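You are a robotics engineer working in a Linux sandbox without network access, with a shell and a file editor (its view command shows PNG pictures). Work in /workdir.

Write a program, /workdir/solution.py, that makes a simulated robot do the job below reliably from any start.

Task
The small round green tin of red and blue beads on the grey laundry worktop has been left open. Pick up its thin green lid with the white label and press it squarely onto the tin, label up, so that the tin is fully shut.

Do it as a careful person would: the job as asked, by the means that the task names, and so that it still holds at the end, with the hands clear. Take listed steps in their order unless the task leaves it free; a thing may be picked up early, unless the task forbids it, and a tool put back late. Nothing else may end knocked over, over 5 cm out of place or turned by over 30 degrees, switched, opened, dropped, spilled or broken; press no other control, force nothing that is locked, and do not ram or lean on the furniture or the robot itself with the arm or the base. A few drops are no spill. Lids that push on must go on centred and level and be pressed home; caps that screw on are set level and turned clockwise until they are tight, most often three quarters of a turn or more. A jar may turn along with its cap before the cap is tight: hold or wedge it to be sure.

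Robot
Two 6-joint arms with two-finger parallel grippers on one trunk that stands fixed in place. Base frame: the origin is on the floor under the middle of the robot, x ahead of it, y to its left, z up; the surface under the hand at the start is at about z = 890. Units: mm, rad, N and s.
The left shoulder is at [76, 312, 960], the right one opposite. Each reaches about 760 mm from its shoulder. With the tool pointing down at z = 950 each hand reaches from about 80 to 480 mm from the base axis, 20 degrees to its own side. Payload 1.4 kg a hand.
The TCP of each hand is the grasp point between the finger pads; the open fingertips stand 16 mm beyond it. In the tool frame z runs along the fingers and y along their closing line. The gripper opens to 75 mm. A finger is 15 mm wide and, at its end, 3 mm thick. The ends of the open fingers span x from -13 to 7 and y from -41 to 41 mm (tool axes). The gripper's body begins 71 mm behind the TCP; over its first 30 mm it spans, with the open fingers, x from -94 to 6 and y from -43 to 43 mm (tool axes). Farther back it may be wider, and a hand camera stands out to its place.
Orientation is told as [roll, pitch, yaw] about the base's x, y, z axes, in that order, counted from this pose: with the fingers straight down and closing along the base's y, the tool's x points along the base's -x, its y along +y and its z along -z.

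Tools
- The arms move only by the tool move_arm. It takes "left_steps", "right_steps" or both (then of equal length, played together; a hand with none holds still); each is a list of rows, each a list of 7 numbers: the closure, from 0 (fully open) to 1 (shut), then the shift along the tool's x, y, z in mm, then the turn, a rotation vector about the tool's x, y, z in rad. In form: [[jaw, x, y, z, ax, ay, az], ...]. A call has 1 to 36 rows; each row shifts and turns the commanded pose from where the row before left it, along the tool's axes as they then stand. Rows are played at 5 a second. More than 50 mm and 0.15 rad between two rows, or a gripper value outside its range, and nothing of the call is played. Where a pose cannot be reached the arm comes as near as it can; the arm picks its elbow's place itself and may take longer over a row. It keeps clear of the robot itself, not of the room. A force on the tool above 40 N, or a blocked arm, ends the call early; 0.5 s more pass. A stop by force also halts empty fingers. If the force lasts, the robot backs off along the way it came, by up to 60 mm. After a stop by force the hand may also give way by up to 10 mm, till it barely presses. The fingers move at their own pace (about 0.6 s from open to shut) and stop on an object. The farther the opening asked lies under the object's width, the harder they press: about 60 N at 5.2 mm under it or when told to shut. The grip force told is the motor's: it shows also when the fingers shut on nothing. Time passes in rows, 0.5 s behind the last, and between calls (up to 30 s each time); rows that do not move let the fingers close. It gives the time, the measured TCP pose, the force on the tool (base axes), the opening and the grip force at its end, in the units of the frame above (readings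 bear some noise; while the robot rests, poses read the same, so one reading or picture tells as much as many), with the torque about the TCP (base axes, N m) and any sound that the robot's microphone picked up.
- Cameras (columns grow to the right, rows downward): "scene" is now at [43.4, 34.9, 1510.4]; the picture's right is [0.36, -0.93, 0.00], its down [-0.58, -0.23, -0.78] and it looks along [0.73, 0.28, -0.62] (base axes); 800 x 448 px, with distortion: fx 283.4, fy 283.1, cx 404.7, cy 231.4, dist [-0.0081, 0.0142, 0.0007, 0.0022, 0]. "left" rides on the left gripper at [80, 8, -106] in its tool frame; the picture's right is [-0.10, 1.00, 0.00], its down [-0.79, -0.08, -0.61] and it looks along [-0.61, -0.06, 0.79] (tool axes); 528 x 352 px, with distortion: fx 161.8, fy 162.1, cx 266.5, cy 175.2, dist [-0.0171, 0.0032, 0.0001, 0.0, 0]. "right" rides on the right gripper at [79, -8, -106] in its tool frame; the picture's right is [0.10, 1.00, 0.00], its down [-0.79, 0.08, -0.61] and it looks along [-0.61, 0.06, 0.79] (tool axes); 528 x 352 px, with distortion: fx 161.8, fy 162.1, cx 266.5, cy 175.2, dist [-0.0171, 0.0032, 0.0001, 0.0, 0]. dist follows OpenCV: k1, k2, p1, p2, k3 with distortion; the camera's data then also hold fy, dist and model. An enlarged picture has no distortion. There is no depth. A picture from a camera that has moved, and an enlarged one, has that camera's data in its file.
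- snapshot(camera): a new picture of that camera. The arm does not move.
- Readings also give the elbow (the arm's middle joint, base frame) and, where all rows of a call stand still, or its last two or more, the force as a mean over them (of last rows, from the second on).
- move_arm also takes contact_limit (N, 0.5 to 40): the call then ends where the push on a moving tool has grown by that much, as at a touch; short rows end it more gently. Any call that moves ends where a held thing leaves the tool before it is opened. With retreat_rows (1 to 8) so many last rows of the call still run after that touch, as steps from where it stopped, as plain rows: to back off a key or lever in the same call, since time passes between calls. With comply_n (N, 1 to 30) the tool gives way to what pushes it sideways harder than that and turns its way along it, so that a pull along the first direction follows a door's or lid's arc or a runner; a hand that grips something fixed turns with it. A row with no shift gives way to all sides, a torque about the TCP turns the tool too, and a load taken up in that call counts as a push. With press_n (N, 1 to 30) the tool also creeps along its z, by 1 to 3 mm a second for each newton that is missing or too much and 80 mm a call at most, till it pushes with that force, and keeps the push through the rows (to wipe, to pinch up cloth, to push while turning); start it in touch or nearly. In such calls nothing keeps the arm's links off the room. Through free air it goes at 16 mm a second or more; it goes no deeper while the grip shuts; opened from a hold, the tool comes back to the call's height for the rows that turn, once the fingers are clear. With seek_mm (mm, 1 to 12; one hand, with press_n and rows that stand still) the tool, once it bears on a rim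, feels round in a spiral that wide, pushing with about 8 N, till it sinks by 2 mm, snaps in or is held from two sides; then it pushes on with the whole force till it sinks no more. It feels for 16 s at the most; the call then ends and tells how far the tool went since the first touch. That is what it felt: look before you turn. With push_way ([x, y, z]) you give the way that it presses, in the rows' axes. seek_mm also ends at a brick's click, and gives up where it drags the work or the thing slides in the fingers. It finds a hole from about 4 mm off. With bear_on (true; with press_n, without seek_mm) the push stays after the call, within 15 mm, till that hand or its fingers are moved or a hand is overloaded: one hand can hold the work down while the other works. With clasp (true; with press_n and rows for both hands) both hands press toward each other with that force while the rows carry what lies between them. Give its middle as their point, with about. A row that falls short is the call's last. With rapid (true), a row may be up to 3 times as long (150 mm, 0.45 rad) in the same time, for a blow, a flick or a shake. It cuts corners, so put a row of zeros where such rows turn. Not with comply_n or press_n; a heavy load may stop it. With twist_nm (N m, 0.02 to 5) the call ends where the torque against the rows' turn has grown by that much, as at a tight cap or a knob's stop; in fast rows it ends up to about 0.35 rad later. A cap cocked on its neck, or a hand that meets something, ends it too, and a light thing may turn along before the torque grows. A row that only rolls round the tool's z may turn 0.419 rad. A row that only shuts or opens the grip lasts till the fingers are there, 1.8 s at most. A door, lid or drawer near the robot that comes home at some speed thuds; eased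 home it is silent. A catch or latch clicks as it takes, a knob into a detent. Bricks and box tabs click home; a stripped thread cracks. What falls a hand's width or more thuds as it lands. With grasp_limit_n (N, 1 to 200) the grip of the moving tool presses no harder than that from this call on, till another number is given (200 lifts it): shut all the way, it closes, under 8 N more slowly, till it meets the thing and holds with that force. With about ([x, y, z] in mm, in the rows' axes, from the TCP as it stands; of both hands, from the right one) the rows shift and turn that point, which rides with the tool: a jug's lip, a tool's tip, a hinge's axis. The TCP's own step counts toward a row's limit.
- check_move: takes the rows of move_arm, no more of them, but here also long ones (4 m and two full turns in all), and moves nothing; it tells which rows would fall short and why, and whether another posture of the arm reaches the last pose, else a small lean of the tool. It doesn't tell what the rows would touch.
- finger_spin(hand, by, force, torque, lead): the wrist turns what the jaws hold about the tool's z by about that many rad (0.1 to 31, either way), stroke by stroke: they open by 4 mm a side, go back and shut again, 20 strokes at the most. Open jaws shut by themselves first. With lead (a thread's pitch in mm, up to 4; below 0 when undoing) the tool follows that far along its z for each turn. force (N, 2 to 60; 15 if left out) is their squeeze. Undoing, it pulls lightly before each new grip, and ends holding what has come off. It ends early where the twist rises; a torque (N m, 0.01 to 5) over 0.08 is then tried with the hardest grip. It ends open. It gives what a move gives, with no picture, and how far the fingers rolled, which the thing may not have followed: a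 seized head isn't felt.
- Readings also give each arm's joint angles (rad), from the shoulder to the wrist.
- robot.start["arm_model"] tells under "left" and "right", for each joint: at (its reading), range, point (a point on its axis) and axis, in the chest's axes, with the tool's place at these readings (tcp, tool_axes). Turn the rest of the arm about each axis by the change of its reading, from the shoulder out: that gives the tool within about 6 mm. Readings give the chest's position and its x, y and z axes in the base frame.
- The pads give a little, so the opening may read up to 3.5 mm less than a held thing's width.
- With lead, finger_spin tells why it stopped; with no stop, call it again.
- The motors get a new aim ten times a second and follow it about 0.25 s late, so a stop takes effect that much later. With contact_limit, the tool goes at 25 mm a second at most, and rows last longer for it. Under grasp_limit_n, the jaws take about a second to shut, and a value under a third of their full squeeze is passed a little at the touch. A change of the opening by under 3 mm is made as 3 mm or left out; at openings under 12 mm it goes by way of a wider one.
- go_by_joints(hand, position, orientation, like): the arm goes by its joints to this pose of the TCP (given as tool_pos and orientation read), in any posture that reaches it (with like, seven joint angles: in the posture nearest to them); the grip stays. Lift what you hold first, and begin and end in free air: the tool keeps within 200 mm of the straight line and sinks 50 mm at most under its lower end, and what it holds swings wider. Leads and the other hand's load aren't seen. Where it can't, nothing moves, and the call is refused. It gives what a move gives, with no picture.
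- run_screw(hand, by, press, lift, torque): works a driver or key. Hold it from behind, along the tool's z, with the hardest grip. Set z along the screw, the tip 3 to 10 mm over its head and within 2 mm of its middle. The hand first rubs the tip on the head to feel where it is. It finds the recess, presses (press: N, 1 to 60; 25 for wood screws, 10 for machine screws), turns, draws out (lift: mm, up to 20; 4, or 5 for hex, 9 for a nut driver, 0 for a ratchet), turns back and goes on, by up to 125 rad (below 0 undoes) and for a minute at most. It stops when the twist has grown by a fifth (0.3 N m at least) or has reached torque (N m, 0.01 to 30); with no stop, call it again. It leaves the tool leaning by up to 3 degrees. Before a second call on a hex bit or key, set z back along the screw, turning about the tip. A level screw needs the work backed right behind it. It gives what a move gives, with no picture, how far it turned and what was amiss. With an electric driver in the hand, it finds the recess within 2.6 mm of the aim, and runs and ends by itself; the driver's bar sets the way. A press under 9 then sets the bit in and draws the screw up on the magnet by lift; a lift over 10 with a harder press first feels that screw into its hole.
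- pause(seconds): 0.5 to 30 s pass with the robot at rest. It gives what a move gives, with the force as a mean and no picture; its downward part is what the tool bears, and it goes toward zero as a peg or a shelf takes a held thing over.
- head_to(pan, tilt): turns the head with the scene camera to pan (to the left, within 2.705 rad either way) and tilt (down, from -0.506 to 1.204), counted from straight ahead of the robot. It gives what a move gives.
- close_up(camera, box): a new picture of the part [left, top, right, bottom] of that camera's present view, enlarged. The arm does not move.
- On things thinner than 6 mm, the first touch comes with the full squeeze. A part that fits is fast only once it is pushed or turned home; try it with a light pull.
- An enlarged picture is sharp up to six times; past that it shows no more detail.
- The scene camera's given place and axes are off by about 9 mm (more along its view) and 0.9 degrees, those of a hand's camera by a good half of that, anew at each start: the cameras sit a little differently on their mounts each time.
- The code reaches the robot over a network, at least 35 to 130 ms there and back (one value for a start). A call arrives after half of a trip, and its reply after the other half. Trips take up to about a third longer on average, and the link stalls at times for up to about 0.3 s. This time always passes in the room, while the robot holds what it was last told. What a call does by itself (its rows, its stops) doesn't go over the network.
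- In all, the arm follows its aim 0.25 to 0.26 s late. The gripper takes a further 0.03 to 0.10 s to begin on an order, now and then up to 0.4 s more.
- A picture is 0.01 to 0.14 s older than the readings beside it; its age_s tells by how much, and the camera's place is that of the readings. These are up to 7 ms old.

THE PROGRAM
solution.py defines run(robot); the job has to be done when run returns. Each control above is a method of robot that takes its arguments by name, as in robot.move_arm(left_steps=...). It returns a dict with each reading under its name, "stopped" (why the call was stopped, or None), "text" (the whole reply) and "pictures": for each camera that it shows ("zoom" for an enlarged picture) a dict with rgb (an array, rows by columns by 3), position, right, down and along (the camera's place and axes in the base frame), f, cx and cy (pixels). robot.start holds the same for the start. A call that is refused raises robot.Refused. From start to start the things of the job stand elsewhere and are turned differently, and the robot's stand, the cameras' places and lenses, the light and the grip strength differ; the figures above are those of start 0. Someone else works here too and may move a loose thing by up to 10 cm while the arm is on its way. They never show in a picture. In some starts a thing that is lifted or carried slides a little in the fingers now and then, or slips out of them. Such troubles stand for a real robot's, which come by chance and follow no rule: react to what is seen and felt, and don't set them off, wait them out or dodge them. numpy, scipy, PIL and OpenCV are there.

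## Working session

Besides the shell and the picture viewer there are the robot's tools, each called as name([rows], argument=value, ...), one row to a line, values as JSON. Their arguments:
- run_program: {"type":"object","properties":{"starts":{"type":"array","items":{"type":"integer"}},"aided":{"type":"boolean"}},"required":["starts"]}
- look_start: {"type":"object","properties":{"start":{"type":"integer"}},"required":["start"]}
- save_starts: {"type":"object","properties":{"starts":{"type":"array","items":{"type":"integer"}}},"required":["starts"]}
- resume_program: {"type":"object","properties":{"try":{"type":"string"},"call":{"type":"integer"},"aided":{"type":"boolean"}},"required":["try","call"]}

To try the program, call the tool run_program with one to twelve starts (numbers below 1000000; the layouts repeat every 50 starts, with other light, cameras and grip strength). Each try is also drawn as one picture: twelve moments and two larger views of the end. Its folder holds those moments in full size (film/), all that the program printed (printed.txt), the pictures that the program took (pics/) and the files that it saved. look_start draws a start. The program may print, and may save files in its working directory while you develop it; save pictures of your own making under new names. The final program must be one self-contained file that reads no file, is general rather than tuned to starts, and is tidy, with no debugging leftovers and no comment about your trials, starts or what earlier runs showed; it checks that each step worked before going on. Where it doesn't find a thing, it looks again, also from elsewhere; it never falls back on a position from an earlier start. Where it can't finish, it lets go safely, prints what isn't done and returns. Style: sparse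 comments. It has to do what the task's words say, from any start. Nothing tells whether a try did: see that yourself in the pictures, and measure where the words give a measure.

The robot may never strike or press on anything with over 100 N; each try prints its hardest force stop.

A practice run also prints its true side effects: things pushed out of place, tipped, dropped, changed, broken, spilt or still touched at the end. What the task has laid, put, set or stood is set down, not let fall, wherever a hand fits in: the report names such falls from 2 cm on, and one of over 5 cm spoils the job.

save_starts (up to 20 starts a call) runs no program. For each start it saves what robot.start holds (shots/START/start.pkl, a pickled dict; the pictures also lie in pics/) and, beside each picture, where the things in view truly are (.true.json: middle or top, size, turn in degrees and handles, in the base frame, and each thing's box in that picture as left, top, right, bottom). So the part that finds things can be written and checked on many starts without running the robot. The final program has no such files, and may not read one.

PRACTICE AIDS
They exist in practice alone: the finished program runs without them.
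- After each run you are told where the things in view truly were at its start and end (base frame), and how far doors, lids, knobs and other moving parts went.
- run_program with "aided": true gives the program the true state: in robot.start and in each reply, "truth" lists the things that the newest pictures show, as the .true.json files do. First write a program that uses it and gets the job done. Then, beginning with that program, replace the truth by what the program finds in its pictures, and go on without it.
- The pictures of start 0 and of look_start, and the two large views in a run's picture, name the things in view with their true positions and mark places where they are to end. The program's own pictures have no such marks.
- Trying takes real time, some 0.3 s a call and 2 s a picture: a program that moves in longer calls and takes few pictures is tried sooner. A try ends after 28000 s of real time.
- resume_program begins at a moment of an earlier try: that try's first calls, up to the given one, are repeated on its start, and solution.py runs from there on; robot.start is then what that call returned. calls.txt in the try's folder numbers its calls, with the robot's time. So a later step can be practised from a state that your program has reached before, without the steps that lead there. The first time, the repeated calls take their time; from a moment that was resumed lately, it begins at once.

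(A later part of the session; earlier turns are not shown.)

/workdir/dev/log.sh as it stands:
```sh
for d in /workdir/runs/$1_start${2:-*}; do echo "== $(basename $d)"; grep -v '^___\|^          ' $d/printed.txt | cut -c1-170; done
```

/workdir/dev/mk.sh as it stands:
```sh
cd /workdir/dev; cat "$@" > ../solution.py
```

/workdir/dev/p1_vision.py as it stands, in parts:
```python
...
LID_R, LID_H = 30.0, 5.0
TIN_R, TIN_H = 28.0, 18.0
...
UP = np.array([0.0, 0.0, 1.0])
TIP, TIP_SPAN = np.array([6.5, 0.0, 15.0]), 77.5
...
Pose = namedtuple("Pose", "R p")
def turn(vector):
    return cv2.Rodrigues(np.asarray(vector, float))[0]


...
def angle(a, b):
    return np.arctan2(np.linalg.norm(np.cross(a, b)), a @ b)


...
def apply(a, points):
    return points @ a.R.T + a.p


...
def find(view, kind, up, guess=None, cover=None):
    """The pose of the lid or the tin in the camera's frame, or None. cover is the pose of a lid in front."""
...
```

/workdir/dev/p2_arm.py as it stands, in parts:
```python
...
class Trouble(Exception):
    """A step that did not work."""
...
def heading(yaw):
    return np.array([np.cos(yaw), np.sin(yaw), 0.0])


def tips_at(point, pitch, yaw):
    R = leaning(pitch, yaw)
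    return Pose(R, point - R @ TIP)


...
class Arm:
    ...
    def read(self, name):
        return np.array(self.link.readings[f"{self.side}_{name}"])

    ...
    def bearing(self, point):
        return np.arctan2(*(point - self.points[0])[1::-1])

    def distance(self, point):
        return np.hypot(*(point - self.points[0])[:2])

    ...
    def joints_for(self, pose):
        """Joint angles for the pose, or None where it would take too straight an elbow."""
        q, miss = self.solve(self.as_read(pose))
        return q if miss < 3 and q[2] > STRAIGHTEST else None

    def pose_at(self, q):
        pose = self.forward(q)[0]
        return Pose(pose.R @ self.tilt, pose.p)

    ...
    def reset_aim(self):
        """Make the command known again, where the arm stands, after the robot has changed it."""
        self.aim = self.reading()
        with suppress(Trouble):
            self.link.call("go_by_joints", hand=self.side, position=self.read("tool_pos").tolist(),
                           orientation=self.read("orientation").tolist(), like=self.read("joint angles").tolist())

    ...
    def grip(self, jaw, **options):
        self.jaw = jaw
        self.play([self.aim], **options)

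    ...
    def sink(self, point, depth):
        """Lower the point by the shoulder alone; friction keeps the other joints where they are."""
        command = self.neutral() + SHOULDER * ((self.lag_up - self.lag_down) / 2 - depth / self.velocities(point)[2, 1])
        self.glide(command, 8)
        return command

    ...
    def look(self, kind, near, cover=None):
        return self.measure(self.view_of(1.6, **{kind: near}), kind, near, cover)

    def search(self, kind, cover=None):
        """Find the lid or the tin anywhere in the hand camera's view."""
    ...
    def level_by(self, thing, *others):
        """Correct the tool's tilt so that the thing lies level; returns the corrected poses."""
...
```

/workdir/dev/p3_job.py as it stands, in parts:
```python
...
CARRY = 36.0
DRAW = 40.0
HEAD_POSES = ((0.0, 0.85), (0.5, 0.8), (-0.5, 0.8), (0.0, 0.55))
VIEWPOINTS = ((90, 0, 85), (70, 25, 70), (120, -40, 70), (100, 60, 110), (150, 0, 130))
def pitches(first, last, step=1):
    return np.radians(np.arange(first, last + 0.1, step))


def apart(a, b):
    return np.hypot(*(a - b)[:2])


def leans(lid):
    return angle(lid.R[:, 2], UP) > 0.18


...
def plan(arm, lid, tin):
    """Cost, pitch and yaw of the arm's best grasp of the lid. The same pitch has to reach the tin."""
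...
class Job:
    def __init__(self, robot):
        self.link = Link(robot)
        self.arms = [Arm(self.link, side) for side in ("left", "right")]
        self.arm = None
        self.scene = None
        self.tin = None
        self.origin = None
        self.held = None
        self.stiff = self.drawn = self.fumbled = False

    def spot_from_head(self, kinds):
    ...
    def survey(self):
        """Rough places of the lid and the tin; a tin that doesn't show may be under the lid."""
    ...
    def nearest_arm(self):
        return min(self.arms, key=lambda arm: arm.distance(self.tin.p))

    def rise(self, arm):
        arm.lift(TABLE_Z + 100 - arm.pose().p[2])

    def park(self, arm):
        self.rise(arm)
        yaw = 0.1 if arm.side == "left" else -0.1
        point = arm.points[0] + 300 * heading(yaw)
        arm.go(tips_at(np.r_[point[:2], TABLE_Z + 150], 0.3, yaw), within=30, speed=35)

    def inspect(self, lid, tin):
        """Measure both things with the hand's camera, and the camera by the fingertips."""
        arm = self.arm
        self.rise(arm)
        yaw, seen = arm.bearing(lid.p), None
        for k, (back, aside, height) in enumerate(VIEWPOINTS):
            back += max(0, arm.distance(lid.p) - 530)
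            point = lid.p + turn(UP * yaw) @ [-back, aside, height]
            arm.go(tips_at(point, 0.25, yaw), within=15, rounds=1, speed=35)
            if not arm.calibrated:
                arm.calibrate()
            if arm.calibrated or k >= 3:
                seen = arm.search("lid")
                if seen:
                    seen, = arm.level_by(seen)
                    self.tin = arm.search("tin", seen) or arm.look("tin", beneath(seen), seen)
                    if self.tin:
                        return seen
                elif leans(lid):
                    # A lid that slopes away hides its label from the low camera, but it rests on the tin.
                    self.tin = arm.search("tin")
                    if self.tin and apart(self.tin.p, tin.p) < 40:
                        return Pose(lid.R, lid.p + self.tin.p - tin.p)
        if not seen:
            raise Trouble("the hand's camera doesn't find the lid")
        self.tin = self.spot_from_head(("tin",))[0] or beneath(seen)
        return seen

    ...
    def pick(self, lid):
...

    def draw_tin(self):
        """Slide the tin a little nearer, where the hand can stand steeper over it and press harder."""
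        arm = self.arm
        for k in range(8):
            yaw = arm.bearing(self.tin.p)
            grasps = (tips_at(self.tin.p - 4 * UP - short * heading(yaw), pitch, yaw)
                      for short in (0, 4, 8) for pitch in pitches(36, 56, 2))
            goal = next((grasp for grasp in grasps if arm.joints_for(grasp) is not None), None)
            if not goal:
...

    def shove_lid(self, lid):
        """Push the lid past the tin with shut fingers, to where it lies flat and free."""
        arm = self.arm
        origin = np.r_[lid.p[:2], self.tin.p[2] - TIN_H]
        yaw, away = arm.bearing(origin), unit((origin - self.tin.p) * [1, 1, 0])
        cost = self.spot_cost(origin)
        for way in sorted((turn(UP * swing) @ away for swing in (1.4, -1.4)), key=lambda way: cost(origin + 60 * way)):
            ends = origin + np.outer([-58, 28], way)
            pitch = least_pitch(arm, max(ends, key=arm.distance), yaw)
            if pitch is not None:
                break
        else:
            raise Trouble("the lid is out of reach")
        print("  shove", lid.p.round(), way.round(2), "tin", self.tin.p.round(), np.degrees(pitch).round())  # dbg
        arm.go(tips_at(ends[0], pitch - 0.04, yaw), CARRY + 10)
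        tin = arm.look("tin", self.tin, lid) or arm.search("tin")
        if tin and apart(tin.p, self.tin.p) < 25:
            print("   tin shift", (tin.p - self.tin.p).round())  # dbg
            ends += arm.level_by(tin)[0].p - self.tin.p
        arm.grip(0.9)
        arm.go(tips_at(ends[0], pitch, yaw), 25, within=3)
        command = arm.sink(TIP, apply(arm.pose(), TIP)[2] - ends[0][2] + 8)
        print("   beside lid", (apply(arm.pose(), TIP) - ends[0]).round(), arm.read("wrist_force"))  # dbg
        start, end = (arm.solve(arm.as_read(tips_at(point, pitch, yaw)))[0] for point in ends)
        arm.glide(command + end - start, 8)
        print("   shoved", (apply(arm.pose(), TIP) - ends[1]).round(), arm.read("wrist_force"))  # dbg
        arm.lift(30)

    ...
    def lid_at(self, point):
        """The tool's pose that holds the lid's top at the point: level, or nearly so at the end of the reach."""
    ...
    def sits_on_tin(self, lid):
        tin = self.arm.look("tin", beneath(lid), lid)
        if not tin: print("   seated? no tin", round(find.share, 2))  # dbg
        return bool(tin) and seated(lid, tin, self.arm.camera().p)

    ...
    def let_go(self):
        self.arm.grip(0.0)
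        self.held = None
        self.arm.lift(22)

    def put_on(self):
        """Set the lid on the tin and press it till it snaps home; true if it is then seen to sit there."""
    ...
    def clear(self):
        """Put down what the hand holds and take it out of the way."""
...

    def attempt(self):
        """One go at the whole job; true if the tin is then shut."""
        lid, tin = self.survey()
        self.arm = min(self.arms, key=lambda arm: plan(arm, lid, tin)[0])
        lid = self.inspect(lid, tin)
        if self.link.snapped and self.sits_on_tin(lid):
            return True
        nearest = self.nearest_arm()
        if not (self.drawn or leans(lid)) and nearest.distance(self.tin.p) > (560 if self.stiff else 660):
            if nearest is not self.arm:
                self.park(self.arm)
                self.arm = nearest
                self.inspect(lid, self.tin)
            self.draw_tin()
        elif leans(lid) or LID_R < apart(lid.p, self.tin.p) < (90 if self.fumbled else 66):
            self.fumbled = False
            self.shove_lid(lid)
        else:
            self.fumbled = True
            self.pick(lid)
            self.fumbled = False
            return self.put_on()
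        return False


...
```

resume_program(try="040_start63", call=67)

```text
start 63: the program ran to its end; ended at 77 s after 1 calls; force stops 0; side effects: none; picture: runs/041_start63/film.png
truly, at the start (base frame, mm): small notions tin middle [641.0, -37.0, 899.0], turned 71.0 degrees; washing machine power button middle [404.0, -350.0, 760.0], slid to -0.0 (shut 0.0, open 2.0); washing machine program dial middle [396.0, -195.0, 776.0], turned to -0.0 degrees (shut 0.0, open 315.0); washing machine start button middle [404.0, -455.0, 760.0], slid to -0.0 (shut 0.0, open 2.0); thimble middle [617.0, -300.0, 900.0], turned 90.0 degrees; sock middle [647.0, 295.0, 895.0], its own corners (two of the hem, then the upper outer ends) [[799.0, 413.0, 899.0], [597.0, 370.0, 892.0], [532.0, 132.0, 893.0], [611.0, 118.0, 894.0]], the middle of its top edge [676.0, 338.0, 892.0], 100% lying open; washing machine soap drawer middle [487.0, -14.0, 770.0], slid to 0.0 (shut 0.0, open 200.0); notions tin lid middle [570.0, -30.0, 892.0], turned 90.0 degrees; right laundry door middle [427.0, 375.0, 476.0], turned to 0.0 degrees (shut 0.0, open 90.0)
truly, at the end (base frame, mm): small notions tin middle [668.0, 53.0, 899.0], turned 74.0 degrees; washing machine power button middle [404.0, -350.0, 760.0], slid to -0.0 (shut 0.0, open 2.0); thimble middle [617.0, -300.0, 900.0], turned 90.0 degrees; washing machine program dial middle [396.0, -195.0, 776.0], turned to -0.0 degrees (shut 0.0, open 315.0); washing machine start button middle [404.0, -455.0, 760.0], slid to -0.0 (shut 0.0, open 2.0); sock middle [647.0, 295.0, 895.0], its own corners (two of the hem, then the upper outer ends) [[799.0, 413.0, 899.0], [597.0, 370.0, 892.0], [532.0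, 132.0, 893.0], [611.0, 118.0, 894.0]], the middle of its top edge [676.0, 338.0, 892.0], 100% lying open; washing machine soap drawer middle [487.0, -14.0, 770.0], slid to 0.0 (shut 0.0, open 200.0); notions tin lid middle [543.0, 1.0, 892.0], turned 95.0 degrees; right laundry door middle [427.0, 375.0, 476.0], turned to 0.0 degrees (shut 0.0, open 90.0)
truly, parts that move: washing machine power button slides from 0 (shut) to 2 (open) mm: -0 at the start, -0 to -0 on the way, -0 at the end; washing machine program dial turns from 0 (shut) to 315 (open) degrees: -0 at the start, -0 to -0 on the way, -0 at the end; washing machine start button slides from 0 (shut) to 2 (open) mm: -0 at the start, -0 to -0 on the way, -0 at the end; washing machine soap drawer slides from 0 (shut) to 200 (open) mm: 0 at the start, 0 to 0 on the way, 0 at the end; right laundry door turns from 0 (shut) to 90 (open) degrees: 0 at the start, 0 to 0 on the way, 0 at the end; washer water valve turns from 0 (shut) to 90 (open) degrees: 0 at the start, 0 to 0 on the way, 0 at the end
['arm_model', 'chest axes', 'chest position', 'clock', 'head pan, tilt', 'left_elbow', 'left_grasp_force', 'left_grip_width', 'left_joint angles', 'left_moment', 'left_orientation', 'left_tool_pos', 'left_wrist_force', 'pictures', 'right_elbow', 'right_grasp_force', 'right_grip_width', 'right_joint angles', 'right_moment', 'right_orientation', 'right_tool_pos', 'right_wrist_force', 'stopped', 'text']
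```

```bash
cd /workdir/dev; cat > x12.py <<'E'


SHIFT = np.array([-42.0, -3.0, 0])
def run(robot):
    robot.start["pictures"] = {s: robot.snapshot(camera=s)["pictures"][s] for s in ("left", "right")}
    job = Job(robot)
    lid, tin = job.survey()
    job.arm = arm = job.arms[0]
    arm.reset_aim()
    job.inspect(lid, tin)
    go = arm.go
    def go2(pose, *a, **k):
        if k.get("speed") == 8:
            pose = Pose(pose.R, arm.pose().p + SHIFT)
        return go(pose, *a, **k)
    arm.go = go2
    job.draw_tin()
    job.rise(arm)
E
sh mk.sh p1_vision.py p2_arm.py p3_job.py x12.py
```

```text
(no output)
```

resume_program(try="040_start63", call=67)

```text
start 63: the program ran to its end; ended at 118 s after 37 calls; force stops 0; side effects: tin beads was pushed out of place; picture: runs/042_start63/film.png
truly, at the start (base frame, mm): small notions tin middle [641.0, -37.0, 899.0], turned 71.0 degrees; washing machine power button middle [404.0, -350.0, 760.0], slid to -0.0 (shut 0.0, open 2.0); washing machine program dial middle [396.0, -195.0, 776.0], turned to -0.0 degrees (shut 0.0, open 315.0); washing machine start button middle [404.0, -455.0, 760.0], slid to -0.0 (shut 0.0, open 2.0); thimble middle [617.0, -300.0, 900.0], turned 90.0 degrees; sock middle [647.0, 295.0, 895.0], its own corners (two of the hem, then the upper outer ends) [[799.0, 413.0, 899.0], [597.0, 370.0, 892.0], [532.0, 132.0, 893.0], [611.0, 118.0, 894.0]], the middle of its top edge [676.0, 338.0, 892.0], 100% lying open; washing machine soap drawer middle [487.0, -14.0, 770.0], slid to 0.0 (shut 0.0, open 200.0); notions tin lid middle [570.0, -30.0, 892.0], turned 90.0 degrees; right laundry door middle [427.0, 375.0, 476.0], turned to 0.0 degrees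 (shut 0.0, open 90.0)
truly, at the end (base frame, mm): small notions tin middle [632.0, 49.0, 899.0], turned 75.0 degrees; notions tin lid middle [543.0, 1.0, 892.0], turned 95.0 degrees; sock middle [647.0, 295.0, 895.0], its own corners (two of the hem, then the upper outer ends) [[799.0, 413.0, 899.0], [597.0, 370.0, 892.0], [532.0, 132.0, 893.0], [611.0, 118.0, 894.0]], the middle of its top edge [676.0, 338.0, 892.0], 100% lying open; washing machine soap drawer middle [487.0, -14.0, 770.0], slid to 0.0 (shut 0.0, open 200.0); washer water valve middle [895.0, 20.0, 1078.0], turned to 0.0 degrees (shut 0.0, open 90.0); washing machine power button middle [404.0, -350.0, 760.0], slid to -0.0 (shut 0.0, open 2.0); thimble middle [617.0, -300.0, 900.0], turned 90.0 degrees; washing machine program dial middle [396.0, -195.0, 776.0], turned to -0.0 degrees (shut 0.0, open 315.0); laundry capsule middle [893.0, -100.0, 899.0], turned 90.0 degrees; washing machine start button middle [404.0, -455.0, 760.0], slid to -0.0 (shut 0.0, open 2.0); laundry capsule middle [900.0, -157.0, 898.0], turned 111.0 degrees; laundry capsule middle [893.0, -222.0, 899.0], turned 131.0 degrees; laundry capsule middle [895.0, -283.0, 898.0], turned 151.0 degrees
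truly, parts that move: washing machine power button slides from 0 (shut) to 2 (open) mm: -0 at the start, -0 to -0 on the way, -0 at the end; washing machine program dial turns from 0 (shut) to 315 (open) degrees: -0 at the start, -0 to -0 on the way, -0 at the end; washing machine start button slides from 0 (shut) to 2 (open) mm: -0 at the start, -0 to -0 on the way, -0 at the end; washing machine soap drawer slides from 0 (shut) to 200 (open) mm: 0 at the start, 0 to 0 on the way, 0 at the end; right laundry door turns from 0 (shut) to 90 (open) degrees: 0 at the start, 0 to 0 on the way, 0 at the end; washer water valve turns from 0 (shut) to 90 (open) degrees: 0 at the start, 0 to 0 on the way, 0 at the end
  scene lid [540.  13. 895.] 0.0 0.86
  scene tin [661.  64. 908.] 0.0 0.91
  mount [-3.   1.8 -6.2]
  mount [-3.   1.8 -6.4]
   draw [200.2  41.  -61.1] [48.  13.8] 0.74 [670.  47. 909.]
   draw [ -2.8   5.4 -34.9] [48.  51.4] 0.56 [671.  52. 912.]
   draw [ -0.2   1.7 -19.4] [48.  49.2] 0.57 [671.  52. 912.]
   tin held 54.5 [-2.  -2.2 -5.9]
   drawn [-38.1  -4.5   0.3]
```

```bash
cd /workdir/dev; sed -i 's/SHIFT = np.array(\[-42.0, -3.0, 0\])/SHIFT = np.array([0.0, 0.0, 0])/' x12.py; sh mk.sh p1_vision.py p2_arm.py p3_job.py x12.py
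```

```text
(no output)
```

resume_program(try="040_start63", call=67)

```text
start 63: the program ran to its end; ended at 112 s after 34 calls; force stops 0; side effects: none; picture: runs/043_start63/film.png
truly, at the start (base frame, mm): small notions tin middle [641.0, -37.0, 899.0], turned 71.0 degrees; washing machine power button middle [404.0, -350.0, 760.0], slid to -0.0 (shut 0.0, open 2.0); washing machine program dial middle [396.0, -195.0, 776.0], turned to -0.0 degrees (shut 0.0, open 315.0); washing machine start button middle [404.0, -455.0, 760.0], slid to -0.0 (shut 0.0, open 2.0); thimble middle [617.0, -300.0, 900.0], turned 90.0 degrees; sock middle [647.0, 295.0, 895.0], its own corners (two of the hem, then the upper outer ends) [[799.0, 413.0, 899.0], [597.0, 370.0, 892.0], [532.0, 132.0, 893.0], [611.0, 118.0, 894.0]], the middle of its top edge [676.0, 338.0, 892.0], 100% lying open; washing machine soap drawer middle [487.0, -14.0, 770.0], slid to 0.0 (shut 0.0, open 200.0); notions tin lid middle [570.0, -30.0, 892.0], turned 90.0 degrees; right laundry door middle [427.0, 375.0, 476.0], turned to 0.0 degrees (shut 0.0, open 90.0)
truly, at the end (base frame, mm): small notions tin middle [669.0, 51.0, 899.0], turned 75.0 degrees; notions tin lid middle [543.0, 1.0, 892.0], turned 95.0 degrees; sock middle [647.0, 295.0, 895.0], its own corners (two of the hem, then the upper outer ends) [[799.0, 413.0, 899.0], [597.0, 370.0, 892.0], [532.0, 132.0, 893.0], [611.0, 118.0, 894.0]], the middle of its top edge [676.0, 338.0, 892.0], 100% lying open; washer water valve middle [895.0, 20.0, 1078.0], turned to 0.0 degrees (shut 0.0, open 90.0); washing machine soap drawer middle [487.0, -14.0, 770.0], slid to 0.0 (shut 0.0, open 200.0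); laundry capsule middle [893.0, -100.0, 899.0], turned 90.0 degrees; washing machine power button middle [404.0, -350.0, 760.0], slid to -0.0 (shut 0.0, open 2.0); thimble middle [617.0, -300.0, 900.0], turned 90.0 degrees; washing machine program dial middle [396.0, -195.0, 776.0], turned to -0.0 degrees (shut 0.0, open 315.0); laundry capsule middle [900.0, -157.0, 898.0], turned 111.0 degrees; washing machine start button middle [404.0, -455.0, 760.0], slid to -0.0 (shut 0.0, open 2.0); laundry capsule middle [893.0, -222.0, 899.0], turned 131.0 degrees; laundry capsule middle [895.0, -283.0, 898.0], turned 151.0 degrees
truly, parts that move: washing machine power button slides from 0 (shut) to 2 (open) mm: -0 at the start, -0 to -0 on the way, -0 at the end; washing machine program dial turns from 0 (shut) to 315 (open) degrees: -0 at the start, -0 to -0 on the way, -0 at the end; washing machine start button slides from 0 (shut) to 2 (open) mm: -0 at the start, -0 to -0 on the way, -0 at the end; washing machine soap drawer slides from 0 (shut) to 200 (open) mm: 0 at the start, 0 to 0 on the way, 0 at the end; right laundry door turns from 0 (shut) to 90 (open) degrees: 0 at the start, 0 to 0 on the way, 0 at the end; washer water valve turns from 0 (shut) to 90 (open) degrees: 0 at the start, 0 to 0 on the way, 0 at the end
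  scene tin [661.  64. 908.] 0.0 0.91
  scene lid [540.  13. 895.] 0.0 0.86
  mount [-3.   1.8 -6.2]
  mount [-3.   1.8 -6.3]
   draw [200.6  40.5 -61.7] [48. 14.] 0.74 [670.  46. 908.]
   draw [ -3.6   6.  -33.9] [48.  51.3] 0.63 [671.  52. 912.]
   draw [  0.5   1.7 -17.2] [48.  49.1] 0.83 [671.  52. 912.]
   tin held 54.5 [-2.6 -2.6 -8.8]
   drawn [0. 0. 0.]
```

```bash
cd /workdir/dev; sed -i 's/SHIFT = np.array(\[0.0, 0.0, 0\])/SHIFT = np.array([-26.0, 9.0, 0])/' x12.py; sh mk.sh p1_vision.py p2_arm.py p3_job.py x12.py; tail -3 ../runs/030_start13/calls.txt
```

```text
219 278.7 s pause
220 282.9 s move_arm
221 284.0 s pause
```

resume_program(try="040_start63", call=67)

```text
start 63: the program ran to its end; ended at 118 s after 37 calls; force stops 0; side effects: none; picture: runs/044_start63/film.png
truly, at the start (base frame, mm): small notions tin middle [641.0, -37.0, 899.0], turned 71.0 degrees; washing machine power button middle [404.0, -350.0, 760.0], slid to -0.0 (shut 0.0, open 2.0); washing machine program dial middle [396.0, -195.0, 776.0], turned to -0.0 degrees (shut 0.0, open 315.0); washing machine start button middle [404.0, -455.0, 760.0], slid to -0.0 (shut 0.0, open 2.0); thimble middle [617.0, -300.0, 900.0], turned 90.0 degrees; sock middle [647.0, 295.0, 895.0], its own corners (two of the hem, then the upper outer ends) [[799.0, 413.0, 899.0], [597.0, 370.0, 892.0], [532.0, 132.0, 893.0], [611.0, 118.0, 894.0]], the middle of its top edge [676.0, 338.0, 892.0], 100% lying open; washing machine soap drawer middle [487.0, -14.0, 770.0], slid to 0.0 (shut 0.0, open 200.0); notions tin lid middle [570.0, -30.0, 892.0], turned 90.0 degrees; right laundry door middle [427.0, 375.0, 476.0], turned to 0.0 degrees (shut 0.0, open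 90.0)
truly, at the end (base frame, mm): small notions tin middle [648.0, 61.0, 899.0], turned 74.0 degrees; notions tin lid middle [543.0, 1.0, 892.0], turned 95.0 degrees; sock middle [647.0, 295.0, 895.0], its own corners (two of the hem, then the upper outer ends) [[799.0, 413.0, 899.0], [597.0, 370.0, 892.0], [532.0, 132.0, 893.0], [611.0, 118.0, 894.0]], the middle of its top edge [676.0, 338.0, 892.0], 100% lying open; washing machine soap drawer middle [487.0, -14.0, 770.0], slid to 0.0 (shut 0.0, open 200.0); washer water valve middle [895.0, 20.0, 1078.0], turned to 0.0 degrees (shut 0.0, open 90.0); washing machine power button middle [404.0, -350.0, 760.0], slid to -0.0 (shut 0.0, open 2.0); thimble middle [617.0, -300.0, 900.0], turned 90.0 degrees; laundry capsule middle [893.0, -100.0, 899.0], turned 90.0 degrees; washing machine program dial middle [396.0, -195.0, 776.0], turned to -0.0 degrees (shut 0.0, open 315.0); washing machine start button middle [404.0, -455.0, 760.0], slid to -0.0 (shut 0.0, open 2.0); laundry capsule middle [900.0, -157.0, 898.0], turned 111.0 degrees; laundry capsule middle [893.0, -222.0, 899.0], turned 131.0 degrees; laundry capsule middle [895.0, -283.0, 898.0], turned 151.0 degrees
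truly, parts that move: washing machine power button slides from 0 (shut) to 2 (open) mm: -0 at the start, -0 to -0 on the way, -0 at the end; washing machine program dial turns from 0 (shut) to 315 (open) degrees: -0 at the start, -0 to -0 on the way, -0 at the end; washing machine start button slides from 0 (shut) to 2 (open) mm: -0 at the start, -0 to -0 on the way, -0 at the end; washing machine soap drawer slides from 0 (shut) to 200 (open) mm: 0 at the start, 0 to 0 on the way, 0 at the end; right laundry door turns from 0 (shut) to 90 (open) degrees: 0 at the start, 0 to 0 on the way, 0 at the end; washer water valve turns from 0 (shut) to 90 (open) degrees: 0 at the start, 0 to 0 on the way, 0 at the end
  scene lid [540.  13. 895.] 0.0 0.86
  scene tin [661.  64. 908.] 0.0 0.91
  mount [-3.   1.8 -6.2]
  mount [-3.   1.8 -6.4]
   draw [199.7  41.5 -60.7] [48.  13.9] 0.73 [670.  47. 908.]
   draw [ -3.1   4.3 -32.8] [48.  51.4] 0.59 [671.  52. 913.]
   draw [ -2.3   1.1 -26.2] [48.  50.5] 0.56 [671.  52. 912.]
   tin held 54.7 [ -1.8  -1.4 -11.6]
   drawn [-23.4   7.1   0.3]
```

```bash
cd /workdir/dev; cat > x13.py <<'E'


def run(robot):
    robot.pause(seconds=1)
E
sh mk.sh p1_vision.py p2_arm.py p3_job.py x13.py
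```

```text
(no output)
```

resume_program(try="030_start13", call=221)

```text
start 13: the program ran to its end; ended at 286 s after 1 calls; force stops 0; side effects: none; picture: runs/045_start13/film.png
truly, at the start (base frame, mm): small notions tin middle [641.0, -37.0, 899.0], turned 71.0 degrees; washing machine power button middle [404.0, -350.0, 760.0], slid to -0.0 (shut 0.0, open 2.0); washing machine program dial middle [396.0, -195.0, 776.0], turned to -0.0 degrees (shut 0.0, open 315.0); washing machine start button middle [404.0, -455.0, 760.0], slid to -0.0 (shut 0.0, open 2.0); thimble middle [617.0, -300.0, 900.0], turned 90.0 degrees; sock middle [647.0, 295.0, 895.0], its own corners (two of the hem, then the upper outer ends) [[799.0, 413.0, 899.0], [597.0, 370.0, 892.0], [532.0, 132.0, 893.0], [611.0, 118.0, 894.0]], the middle of its top edge [676.0, 338.0, 892.0], 100% lying open; washing machine soap drawer middle [487.0, -14.0, 770.0], slid to 0.0 (shut 0.0, open 200.0); notions tin lid middle [570.0, -30.0, 892.0], turned 90.0 degrees; right laundry door middle [427.0, 375.0, 476.0], turned to 0.0 degrees (shut 0.0, open 90.0)
truly, at the end (base frame, mm): small notions tin middle [612.0, -48.0, 899.0], turned 72.0 degrees; washing machine power button middle [404.0, -350.0, 760.0], slid to -0.0 (shut 0.0, open 2.0); thimble middle [617.0, -300.0, 900.0], turned 90.0 degrees; washing machine program dial middle [396.0, -195.0, 776.0], turned to -0.0 degrees (shut 0.0, open 315.0); washing machine start button middle [404.0, -455.0, 760.0], slid to -0.0 (shut 0.0, open 2.0); sock middle [647.0, 295.0, 895.0], its own corners (two of the hem, then the upper outer ends) [[799.0, 413.0, 899.0], [597.0, 370.0, 892.0], [532.0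, 132.0, 893.0], [611.0, 118.0, 894.0]], the middle of its top edge [676.0, 338.0, 892.0], 100% lying open; washing machine soap drawer middle [487.0, -14.0, 770.0], slid to 0.0 (shut 0.0, open 200.0); notions tin lid middle [612.0, -48.0, 911.0], turned 85.0 degrees; right laundry door middle [427.0, 375.0, 476.0], turned to 0.0 degrees (shut 0.0, open 90.0)
truly, parts that move: washing machine power button slides from 0 (shut) to 2 (open) mm: -0 at the start, -0 to -0 on the way, -0 at the end; washing machine program dial turns from 0 (shut) to 315 (open) degrees: -0 at the start, -0 to -0 on the way, -0 at the end; washing machine start button slides from 0 (shut) to 2 (open) mm: -0 at the start, -0 to -0 on the way, -0 at the end; washing machine soap drawer slides from 0 (shut) to 200 (open) mm: 0 at the start, 0 to 0 on the way, 0 at the end; right laundry door turns from 0 (shut) to 90 (open) degrees: 0 at the start, 0 to 0 on the way, 0 at the end; washer water valve turns from 0 (shut) to 90 (open) degrees: 0 at the start, 0 to 0 on the way, 0 at the end
```

```bash
cd /workdir/dev; sed -i 's/SHIFT = np.array(\[-26.0, 9.0, 0\])/SHIFT = np.array([-33.0, 13.0, 0])/' x12.py; sh mk.sh p1_vision.py p2_arm.py p3_job.py x12.py
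```

```text
(no output)
```

resume_program(try="040_start63", call=67)

```text
start 63: the program ran to its end; ended at 116 s after 37 calls; force stops 0; side effects: tin beads was pushed out of place; picture: runs/046_start63/film.png
truly, at the start (base frame, mm): small notions tin middle [641.0, -37.0, 899.0], turned 71.0 degrees; washing machine power button middle [404.0, -350.0, 760.0], slid to -0.0 (shut 0.0, open 2.0); washing machine program dial middle [396.0, -195.0, 776.0], turned to -0.0 degrees (shut 0.0, open 315.0); washing machine start button middle [404.0, -455.0, 760.0], slid to -0.0 (shut 0.0, open 2.0); thimble middle [617.0, -300.0, 900.0], turned 90.0 degrees; sock middle [647.0, 295.0, 895.0], its own corners (two of the hem, then the upper outer ends) [[799.0, 413.0, 899.0], [597.0, 370.0, 892.0], [532.0, 132.0, 893.0], [611.0, 118.0, 894.0]], the middle of its top edge [676.0, 338.0, 892.0], 100% lying open; washing machine soap drawer middle [487.0, -14.0, 770.0], slid to 0.0 (shut 0.0, open 200.0); notions tin lid middle [570.0, -30.0, 892.0], turned 90.0 degrees; right laundry door middle [427.0, 375.0, 476.0], turned to 0.0 degrees (shut 0.0, open 90.0)
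truly, at the end (base frame, mm): small notions tin middle [640.0, 64.0, 899.0], turned 74.0 degrees; notions tin lid middle [543.0, 1.0, 892.0], turned 95.0 degrees; sock middle [647.0, 295.0, 895.0], its own corners (two of the hem, then the upper outer ends) [[799.0, 413.0, 899.0], [597.0, 370.0, 892.0], [532.0, 132.0, 893.0], [611.0, 118.0, 894.0]], the middle of its top edge [676.0, 338.0, 892.0], 100% lying open; washing machine soap drawer middle [487.0, -14.0, 770.0], slid to 0.0 (shut 0.0, open 200.0); washer water valve middle [895.0, 20.0, 1078.0], turned to 0.0 degrees (shut 0.0, open 90.0); washing machine power button middle [404.0, -350.0, 760.0], slid to -0.0 (shut 0.0, open 2.0); thimble middle [617.0, -300.0, 900.0], turned 90.0 degrees; washing machine program dial middle [396.0, -195.0, 776.0], turned to -0.0 degrees (shut 0.0, open 315.0); laundry capsule middle [893.0, -100.0, 899.0], turned 90.0 degrees; washing machine start button middle [404.0, -455.0, 760.0], slid to -0.0 (shut 0.0, open 2.0); laundry capsule middle [900.0, -157.0, 898.0], turned 111.0 degrees; laundry capsule middle [893.0, -222.0, 899.0], turned 131.0 degrees; laundry capsule middle [895.0, -283.0, 898.0], turned 151.0 degrees
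truly, parts that move: washing machine power button slides from 0 (shut) to 2 (open) mm: -0 at the start, -0 to -0 on the way, -0 at the end; washing machine program dial turns from 0 (shut) to 315 (open) degrees: -0 at the start, -0 to -0 on the way, -0 at the end; washing machine start button slides from 0 (shut) to 2 (open) mm: -0 at the start, -0 to -0 on the way, -0 at the end; washing machine soap drawer slides from 0 (shut) to 200 (open) mm: 0 at the start, 0 to 0 on the way, 0 at the end; right laundry door turns from 0 (shut) to 90 (open) degrees: 0 at the start, 0 to 0 on the way, 0 at the end; washer water valve turns from 0 (shut) to 90 (open) degrees: 0 at the start, 0 to 0 on the way, 0 at the end
  scene lid [540.  13. 895.] 0.0 0.86
  scene tin [661.  64. 908.] 0.0 0.91
  mount [-3.   1.8 -6.2]
  mount [-3.   1.8 -6.4]
   draw [200.3  40.9 -61.3] [48.  14.1] 0.73 [671.  47. 908.]
   draw [ -4.3   5.7 -33.5] [48.  51.3] 0.57 [671.  52. 912.]
   draw [ -3.2   1.5 -18.1] [48.  49.7] 0.81 [671.  52. 912.]
   tin held 54.5 [ 0.4 -2.5 -5.8]
   drawn [-29.9  10.9   0.2]
```

```bash
cd /workdir/dev; cp p3_job.py p3_job.bak40; python - <<'E'
s=open('p3_job.py').read()
a=s.index('    def draw_tin(self):'); b=s.index('    def shove_lid(self, lid):')
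new='''    def slide_tin(self, kind, top, shift):
        """Take the tin by its wall, or by the lid once that is on, and slide it. Returns the way it went."""
        arm = self.arm
        for k in range(8):
            yaw = arm.bearing(top.p)
            grasps = (tips_at(top.p - 4 * UP - short * heading(yaw), pitch, yaw)
                      for short in (0, 4, 8) for pitch in pitches(36, 56, 2))
            goal = next((grasp for grasp in grasps
                         if all(arm.joints_for(Pose(grasp.R, grasp.p + s)) is not None for s in (0, shift))), None)
            if not goal:
                raise Trouble("the tin is out of reach")
            gap = apply(goal, TIP) - apply(arm.pose(), TIP)
            print("   draw", (turn(-UP * yaw) @ gap).round(1), np.degrees([angle(goal.R[:, 2], -UP), angle(arm.pose().R[:, 2], -UP)]).round(1), round(find.share, 2), top.p.round())  # dbg
            if k > 1 and np.linalg.norm(gap[:2]) < 4:
                break
            arm.go(goal, 20 if k else CARRY, within=2, rounds=1)
            top = arm.look(kind, top) or arm.search(kind)
            if not top:
                raise Trouble("the tin went out of sight")
            top, = arm.level_by(top)
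        else:
            raise Trouble("the fingers could not be lined up with the tin")
        arm.sink(TIP, -gap[2])
        arm.grip(1.0, grasp_limit_n=15)
        start = arm.pose()
        print("   tin held", arm.read("grip_width"), (apply(start, TIP) - top.p).round(1))  # dbg
        if abs(arm.read("grip_width") - 2 * TIN_R) > 8:
            self.let_go()
            raise Trouble("the tin is not in the fingers")
        with suppress(Trouble):
            arm.go(Pose(start.R, start.p + shift), rounds=1, speed=8)
        went = arm.pose().p - start.p
        print("   drawn", went.round(1))  # dbg
        arm.sink(TIP, went[2] + 2)
        self.let_go()
        return went * [1, 1, 0]

'''
s=s[:a]+new+s[b:]
a=s.index('    def attempt(self):'); b=s.index('def run(robot):')
new='''    def draw_tin(self, lid):
        """Slide the tin nearer, where the hand can stand steeper over it and press harder."""
        if self.arm is not self.nearest_arm():
            self.park(self.arm)
            self.arm = self.nearest_arm()
            self.inspect(lid, self.tin)
        way = max(30, self.arm.distance(self.tin.p) - 630) * heading(self.arm.bearing(self.tin.p))
        self.drawn += self.slide_tin("tin", self.tin, -way)
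        self.stiff = False

    def attempt(self):
        """Take the job a step further; true if the tin is then shut and in its place."""
        lid, tin = self.survey()
        self.arm = min(self.arms, key=lambda arm: plan(arm, lid, tin)[0])
        lid = self.inspect(lid, tin)
        self.shut = self.link.snapped and self.sits_on_tin(lid)
        far = self.nearest_arm().distance(self.tin.p) > (560 if self.stiff else 660)
        if self.shut and self.displaced():
            self.drawn += self.slide_tin("lid", lid, -self.drawn)
        elif self.shut:
            return True
        elif far and not leans(lid) and not self.displaced():
            self.draw_tin(lid)
        elif leans(lid) or LID_R < apart(lid.p, self.tin.p) < (90 if self.fumbled else 66):
            self.fumbled = False
            self.shove_lid(lid)
        else:
            self.fumbled = True
            self.pick(lid)
            self.fumbled = False
            self.shut = self.put_on()
            return self.shut and not self.displaced()
        return False

    def displaced(self):
        return np.linalg.norm(self.drawn) > 12


'''
s=s[:a]+new+s[b:]
a=s.index('def run(robot):')
s=s[:a]+'''def run(robot):
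    job = Job(robot)
    for _ in range(10):
        try:
            done = job.attempt()
        except Trouble as trouble:
            done = False
            print(f"Starting over: {trouble}.")
        job.clear()
        if done:
            print("The lid has snapped home and the tin is shut.")
            print(" " * 2450 + ".")  # dbg
            return
    if job.shut:
        print("Not done: the tin is shut, but could not be slid back to its place.")
    else:
        print("Not done: the lid could not be pressed home on the tin.")
    print(" " * 2450 + ".")  # dbg
'''
s=s.replace('''        self.stiff = self.drawn = self.fumbled = False
''','''        self.drawn = np.zeros(3)
        self.stiff = self.fumbled = self.shut = False
''')
s=s.replace('DRAW = 40.0\n','')
s=s.replace('''            point = lid.p + turn(UP * yaw) @ [-back, aside, height]
            arm.go(tips_at(point, 0.25, yaw), within=15, rounds=1, speed=35)
''','''            point = lid.p + turn(UP * yaw) @ [-back, aside, height]
            pitch = next((pitch for pitch in pitches(14, 30, 4) if arm.joints_for(tips_at(point, pitch, yaw)) is not None), 0.6)
            arm.go(tips_at(point, pitch, yaw), within=15, rounds=1, speed=35)
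''')
open('p3_job.py','w').write(s)
E
grep -n "joints_for" p2_arm.py p3_job.py | cut -c1-170
```

```text
p2_arm.py:199:    def joints_for(self, pose):
p2_arm.py:277:        goal = self.joints_for(pose)
p3_job.py:39:        q = arm.joints_for(tips_at(point, pitch, yaw))
p3_job.py:143:            pitch = next((pitch for pitch in pitches(14, 30, 4) if arm.joints_for(tips_at(point, pitch, yaw)) is not None), 0.6)
p3_job.py:220:                         if all(arm.joints_for(Pose(grasp.R, grasp.p + s)) is not None for s in (0, shift))), None)
p3_job.py:312:            q = self.arm.joints_for(pose)
p3_job.py:411:                spots = [spot for spot in spots if self.arm.joints_for(self.lid_at(spot + TIN_H * UP)) is not None]
```

```bash
cd /workdir/dev; python - <<'E'
s=open('p2_arm.py').read()
s=s.replace('''    def pose_at(self, q):''','''    def reaches(self, *poses):
        return all(self.joints_for(pose) is not None for pose in poses)

    def pose_at(self, q):''')
open('p2_arm.py','w').write(s)
s=open('p3_job.py').read()
s=s.replace('''            pitch = next((pitch for pitch in pitches(14, 30, 4) if arm.joints_for(tips_at(point, pitch, yaw)) is not None), 0.6)
            arm.go(tips_at(point, pitch, yaw), within=15, rounds=1, speed=35)
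''','''            pitch = next((pitch for pitch in pitches(14, 30, 4) if arm.reaches(tips_at(point, pitch, yaw))), 0.6)
            arm.go(tips_at(point, pitch, yaw), within=15, rounds=1, speed=35)
''')
s=s.replace('''            goal = next((grasp for grasp in grasps
                         if all(arm.joints_for(Pose(grasp.R, grasp.p + s)) is not None for s in (0, shift))), None)
''','''            goal = next((grasp for grasp in grasps if arm.reaches(grasp, Pose(grasp.R, grasp.p + shift))), None)
''')
s=s.replace('''if self.arm.joints_for(self.lid_at(spot + TIN_H * UP)) is not None]''','''if self.arm.reaches(self.lid_at(spot + TIN_H * UP))]''')
s=s.replace('''        elif far and not leans(lid) and not self.displaced():''','''        elif far and not (leans(lid) or self.displaced() or self.link.snapped):''')
open('p3_job.py','w').write(s)
E
cat > x12.py <<'E'


_run = run
def run(robot):
    robot.start["pictures"] = {s: robot.snapshot(camera=s)["pictures"][s] for s in ("left", "right")}
    init = Job.__init__
    def init2(self, robot):
        init(self, robot)
        for arm in self.arms: arm.reset_aim()
    Job.__init__ = init2
    _run(robot)
E
sh mk.sh p1_vision.py p2_arm.py p3_job.py x12.py
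```

```text
(no output)
```

resume_program(try="040_start63", call=67)

```text
start 63: the program ran to its end; ended at 296 s after 188 calls; force stops 0; side effects: none; picture: runs/047_start63/film.png
truly, at the start (base frame, mm): small notions tin middle [641.0, -37.0, 899.0], turned 71.0 degrees; washing machine power button middle [404.0, -350.0, 760.0], slid to -0.0 (shut 0.0, open 2.0); washing machine program dial middle [396.0, -195.0, 776.0], turned to -0.0 degrees (shut 0.0, open 315.0); washing machine start button middle [404.0, -455.0, 760.0], slid to -0.0 (shut 0.0, open 2.0); thimble middle [617.0, -300.0, 900.0], turned 90.0 degrees; sock middle [647.0, 295.0, 895.0], its own corners (two of the hem, then the upper outer ends) [[799.0, 413.0, 899.0], [597.0, 370.0, 892.0], [532.0, 132.0, 893.0], [611.0, 118.0, 894.0]], the middle of its top edge [676.0, 338.0, 892.0], 100% lying open; washing machine soap drawer middle [487.0, -14.0, 770.0], slid to 0.0 (shut 0.0, open 200.0); notions tin lid middle [570.0, -30.0, 892.0], turned 90.0 degrees; right laundry door middle [427.0, 375.0, 476.0], turned to 0.0 degrees (shut 0.0, open 90.0)
truly, at the end (base frame, mm): small notions tin middle [672.0, 54.0, 899.0], turned 76.0 degrees; washing machine power button middle [404.0, -350.0, 760.0], slid to -0.0 (shut 0.0, open 2.0); thimble middle [617.0, -300.0, 900.0], turned 90.0 degrees; washing machine program dial middle [396.0, -195.0, 776.0], turned to -0.0 degrees (shut 0.0, open 315.0); sock middle [647.0, 295.0, 895.0], its own corners (two of the hem, then the upper outer ends) [[799.0, 413.0, 899.0], [597.0, 370.0, 892.0], [532.0, 132.0, 893.0], [611.0, 118.0, 894.0]], the middle of its top edge [676.0, 338.0, 892.0],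 100% lying open; washing machine start button middle [404.0, -455.0, 760.0], slid to -0.0 (shut 0.0, open 2.0); notions tin lid middle [672.0, 54.0, 911.0], turned 105.0 degrees; washing machine soap drawer middle [487.0, -14.0, 770.0], slid to 0.0 (shut 0.0, open 200.0)
truly, parts that move: washing machine power button slides from 0 (shut) to 2 (open) mm: -0 at the start, -0 to -0 on the way, -0 at the end; washing machine program dial turns from 0 (shut) to 315 (open) degrees: -0 at the start, -0 to -0 on the way, -0 at the end; washing machine start button slides from 0 (shut) to 2 (open) mm: -0 at the start, -0 to -0 on the way, -0 at the end; washing machine soap drawer slides from 0 (shut) to 200 (open) mm: 0 at the start, 0 to 0 on the way, 0 at the end; right laundry door turns from 0 (shut) to 90 (open) degrees: 0 at the start, 0 to 0 on the way, 0 at the end; washer water valve turns from 0 (shut) to 90 (open) degrees: 0 at the start, 0 to 0 on the way, 0 at the end
1
The lid has snapped home and the tin is shut.
                                                                                                                                                                                                                                                                                                                                                                                                                                                                                                                                                                                                                                                                                                                                                                                                                                                                                                                                                                                                                                                                                                                                                                                                                                                                                                                                                                                                             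                                                                                                                                                                                                                                                                                                                                                                                                                                                                                                                                                                                                                                                                                                                                                                                                                                                                                                                                                                                                                                                                                                                                     .
```

```bash
cd /workdir/dev; sh log.sh 047 63 | cut -c1-170
```

```text
== 047_start63
  scene tin [661.  64. 908.] 0.0 0.91
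  scene lid [540.  13. 895.] 0.0 0.87
  mount [-3.1  1.8 -6.2]
  mount [-3.   1.8 -6.4]
   draw [199.7  41.4 -59.2] [48.  13.3] 0.73 [670.  47. 908.]
   draw [ -1.3   5.1 -37.5] [48.  51.5] 0.55 [671.  52. 912.]
   draw [ -0.8   1.  -19.1] [48.  49.3] 0.77 [671.  52. 912.]
   tin held 54.7 [ -2.4  -1.4 -11.7]
   drawn [-25.5   9.1   0.3]
  scene tin [637.  73. 908.] 0.0 0.92
  scene lid [540.  13. 895.] 0.0 0.88
  plan left [44.  0.] lid [544.  -1. 896.] tin [646.  58. 909.]
    hover [12.9 -1.1] h 37.9 askew 3.0 sh 0.93 elbow 1.37 gap [  9.7  -1.1 -37.9] 
    hover [2.3 1.1] h 13.2 askew 0.5 sh 0.96 elbow 1.38 gap [  0.8   1.1 -13.2] 
    hover [-0.9  1. ] h 17.6 askew 0.4 sh 0.95 elbow 1.37 gap [ -2.7   1.  -17.6] 
   down tip-lid [ 2.8 -0.9  2.1] n [-0.  0.] z 899.0 sh 0.94 w 65.7 0.1 F [-1.2  0.7  2.3]
   down tip-lid [ 2.4 -0.9 -1.8] n [-0.   0.1] z 899.1 sh 0.94 w 65.7 0.1 F [ 2.6 -2.7  2.7]
   down tip-lid [ 2.  -0.9 -3.6] n [0.  0.1] z 899.0 sh 0.93 w 65.7 0.0 F [ 0.5 -0.5  2.6]
   down tip-lid [ 2.1 -0.9 -3.6] n [0.  0.1] z 898.7 sh 0.93 w 65.7 0.0 F [-1.1 -0.9  3.3]
   hold tip-lid [ 2.2 -0.2 -3.7] n [-0.1  0. ] z 898.3 sh 0.87 w 57.8 33.6
   hold tip-lid [ 2.3 -0.2 -3.5] n [-3.1  0. ] z 929.4 sh 0.82 w 57.8 33.4
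    hover [-0.6  3.2] h 12.6 askew 0.5 sh 0.96 elbow 0.73 gap [ -1.4   3.2 -12.6] 
    hover [0.8 1.7] h 11.1 askew 0.3 sh 0.94 elbow 0.75 gap [  0.2   1.7 -11.1] 
    hover [ 0.7 -0.6] h 11.4 askew 0.3 sh 0.95 elbow 0.74 gap [  0.   -0.6 -11.4] 
   lean 0.0 pitch 44.1 tin [647.  61. 912.]
   hold tip-lid [ 2.1 -0.2 -3.6] n [-0.3 -0. ] z 918.2 sh 0.90 w 57.8 32.9
    landed [-0.3 -0.1 -1.2] 0.62 
   # 180.8 heard: snap
      press 17 lead [ 0.    0.13  0.08  0.24 -0.    0.  ] dq [  0   8 -15  20  -3  -1] True
   seated? along 0.3 side -0.0 w -0.1 tilt 0.1 0.89
  scene lid [657.  76. 895.] 0.0 0.88
  scene lid [657.  76. 895.] 0.0 0.9
   seated? along -0.8 side 0.2 w 0.1 tilt 0.0 0.91
   draw [192.2 -13.  -71.8] [48.  14.5] 0.91 [644.  58. 913.]
   draw [ -0.1   2.6 -29.7] [48.  50.5] 0.97 [645.  60. 918.]
   draw [ -5.5   2.2 -25.8] [48. 51.] 0.96 [647.  63. 918.]
   draw [ -0.9   0.1 -19.3] [48.  49.7] 0.96 [647.  63. 918.]
   tin held 57.6 [ 0.2 -0.8 -3.4]
   drawn [24.5 -8.5  0.5]
  scene lid [684.  66. 895.] 0.0 0.89
  scene lid [684.  66. 895.] 0.0 0.91
   seated? along -1.6 side 0.3 w 0.2 tilt 0.1 0.91
The lid has snapped home and the tin is shut.
```

```bash
cd /workdir/dev; cat > x14.py <<'E'


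_attempt = Job.attempt
def attempt(self):
    if getattr(self, "pushed", False):
        return _attempt(self)
    self.pushed = True
    lid, self.tin = self.survey()
    self.arm = self.nearest_arm()
    self.inspect(lid, self.tin)
    for far in range(700, 660, -4):
        try:
            self.slide_tin("tin", self.tin, (far - self.arm.distance(self.tin.p)) * heading(self.arm.bearing(self.tin.p)))
            print("DROP pushed to", far)
            return False
        except Trouble as t:
            if "out of reach" not in str(t):
                raise
Job.attempt = attempt
E
sh mk.sh p1_vision.py p2_arm.py p3_job.py x14.py
```

```text
(no output)
```

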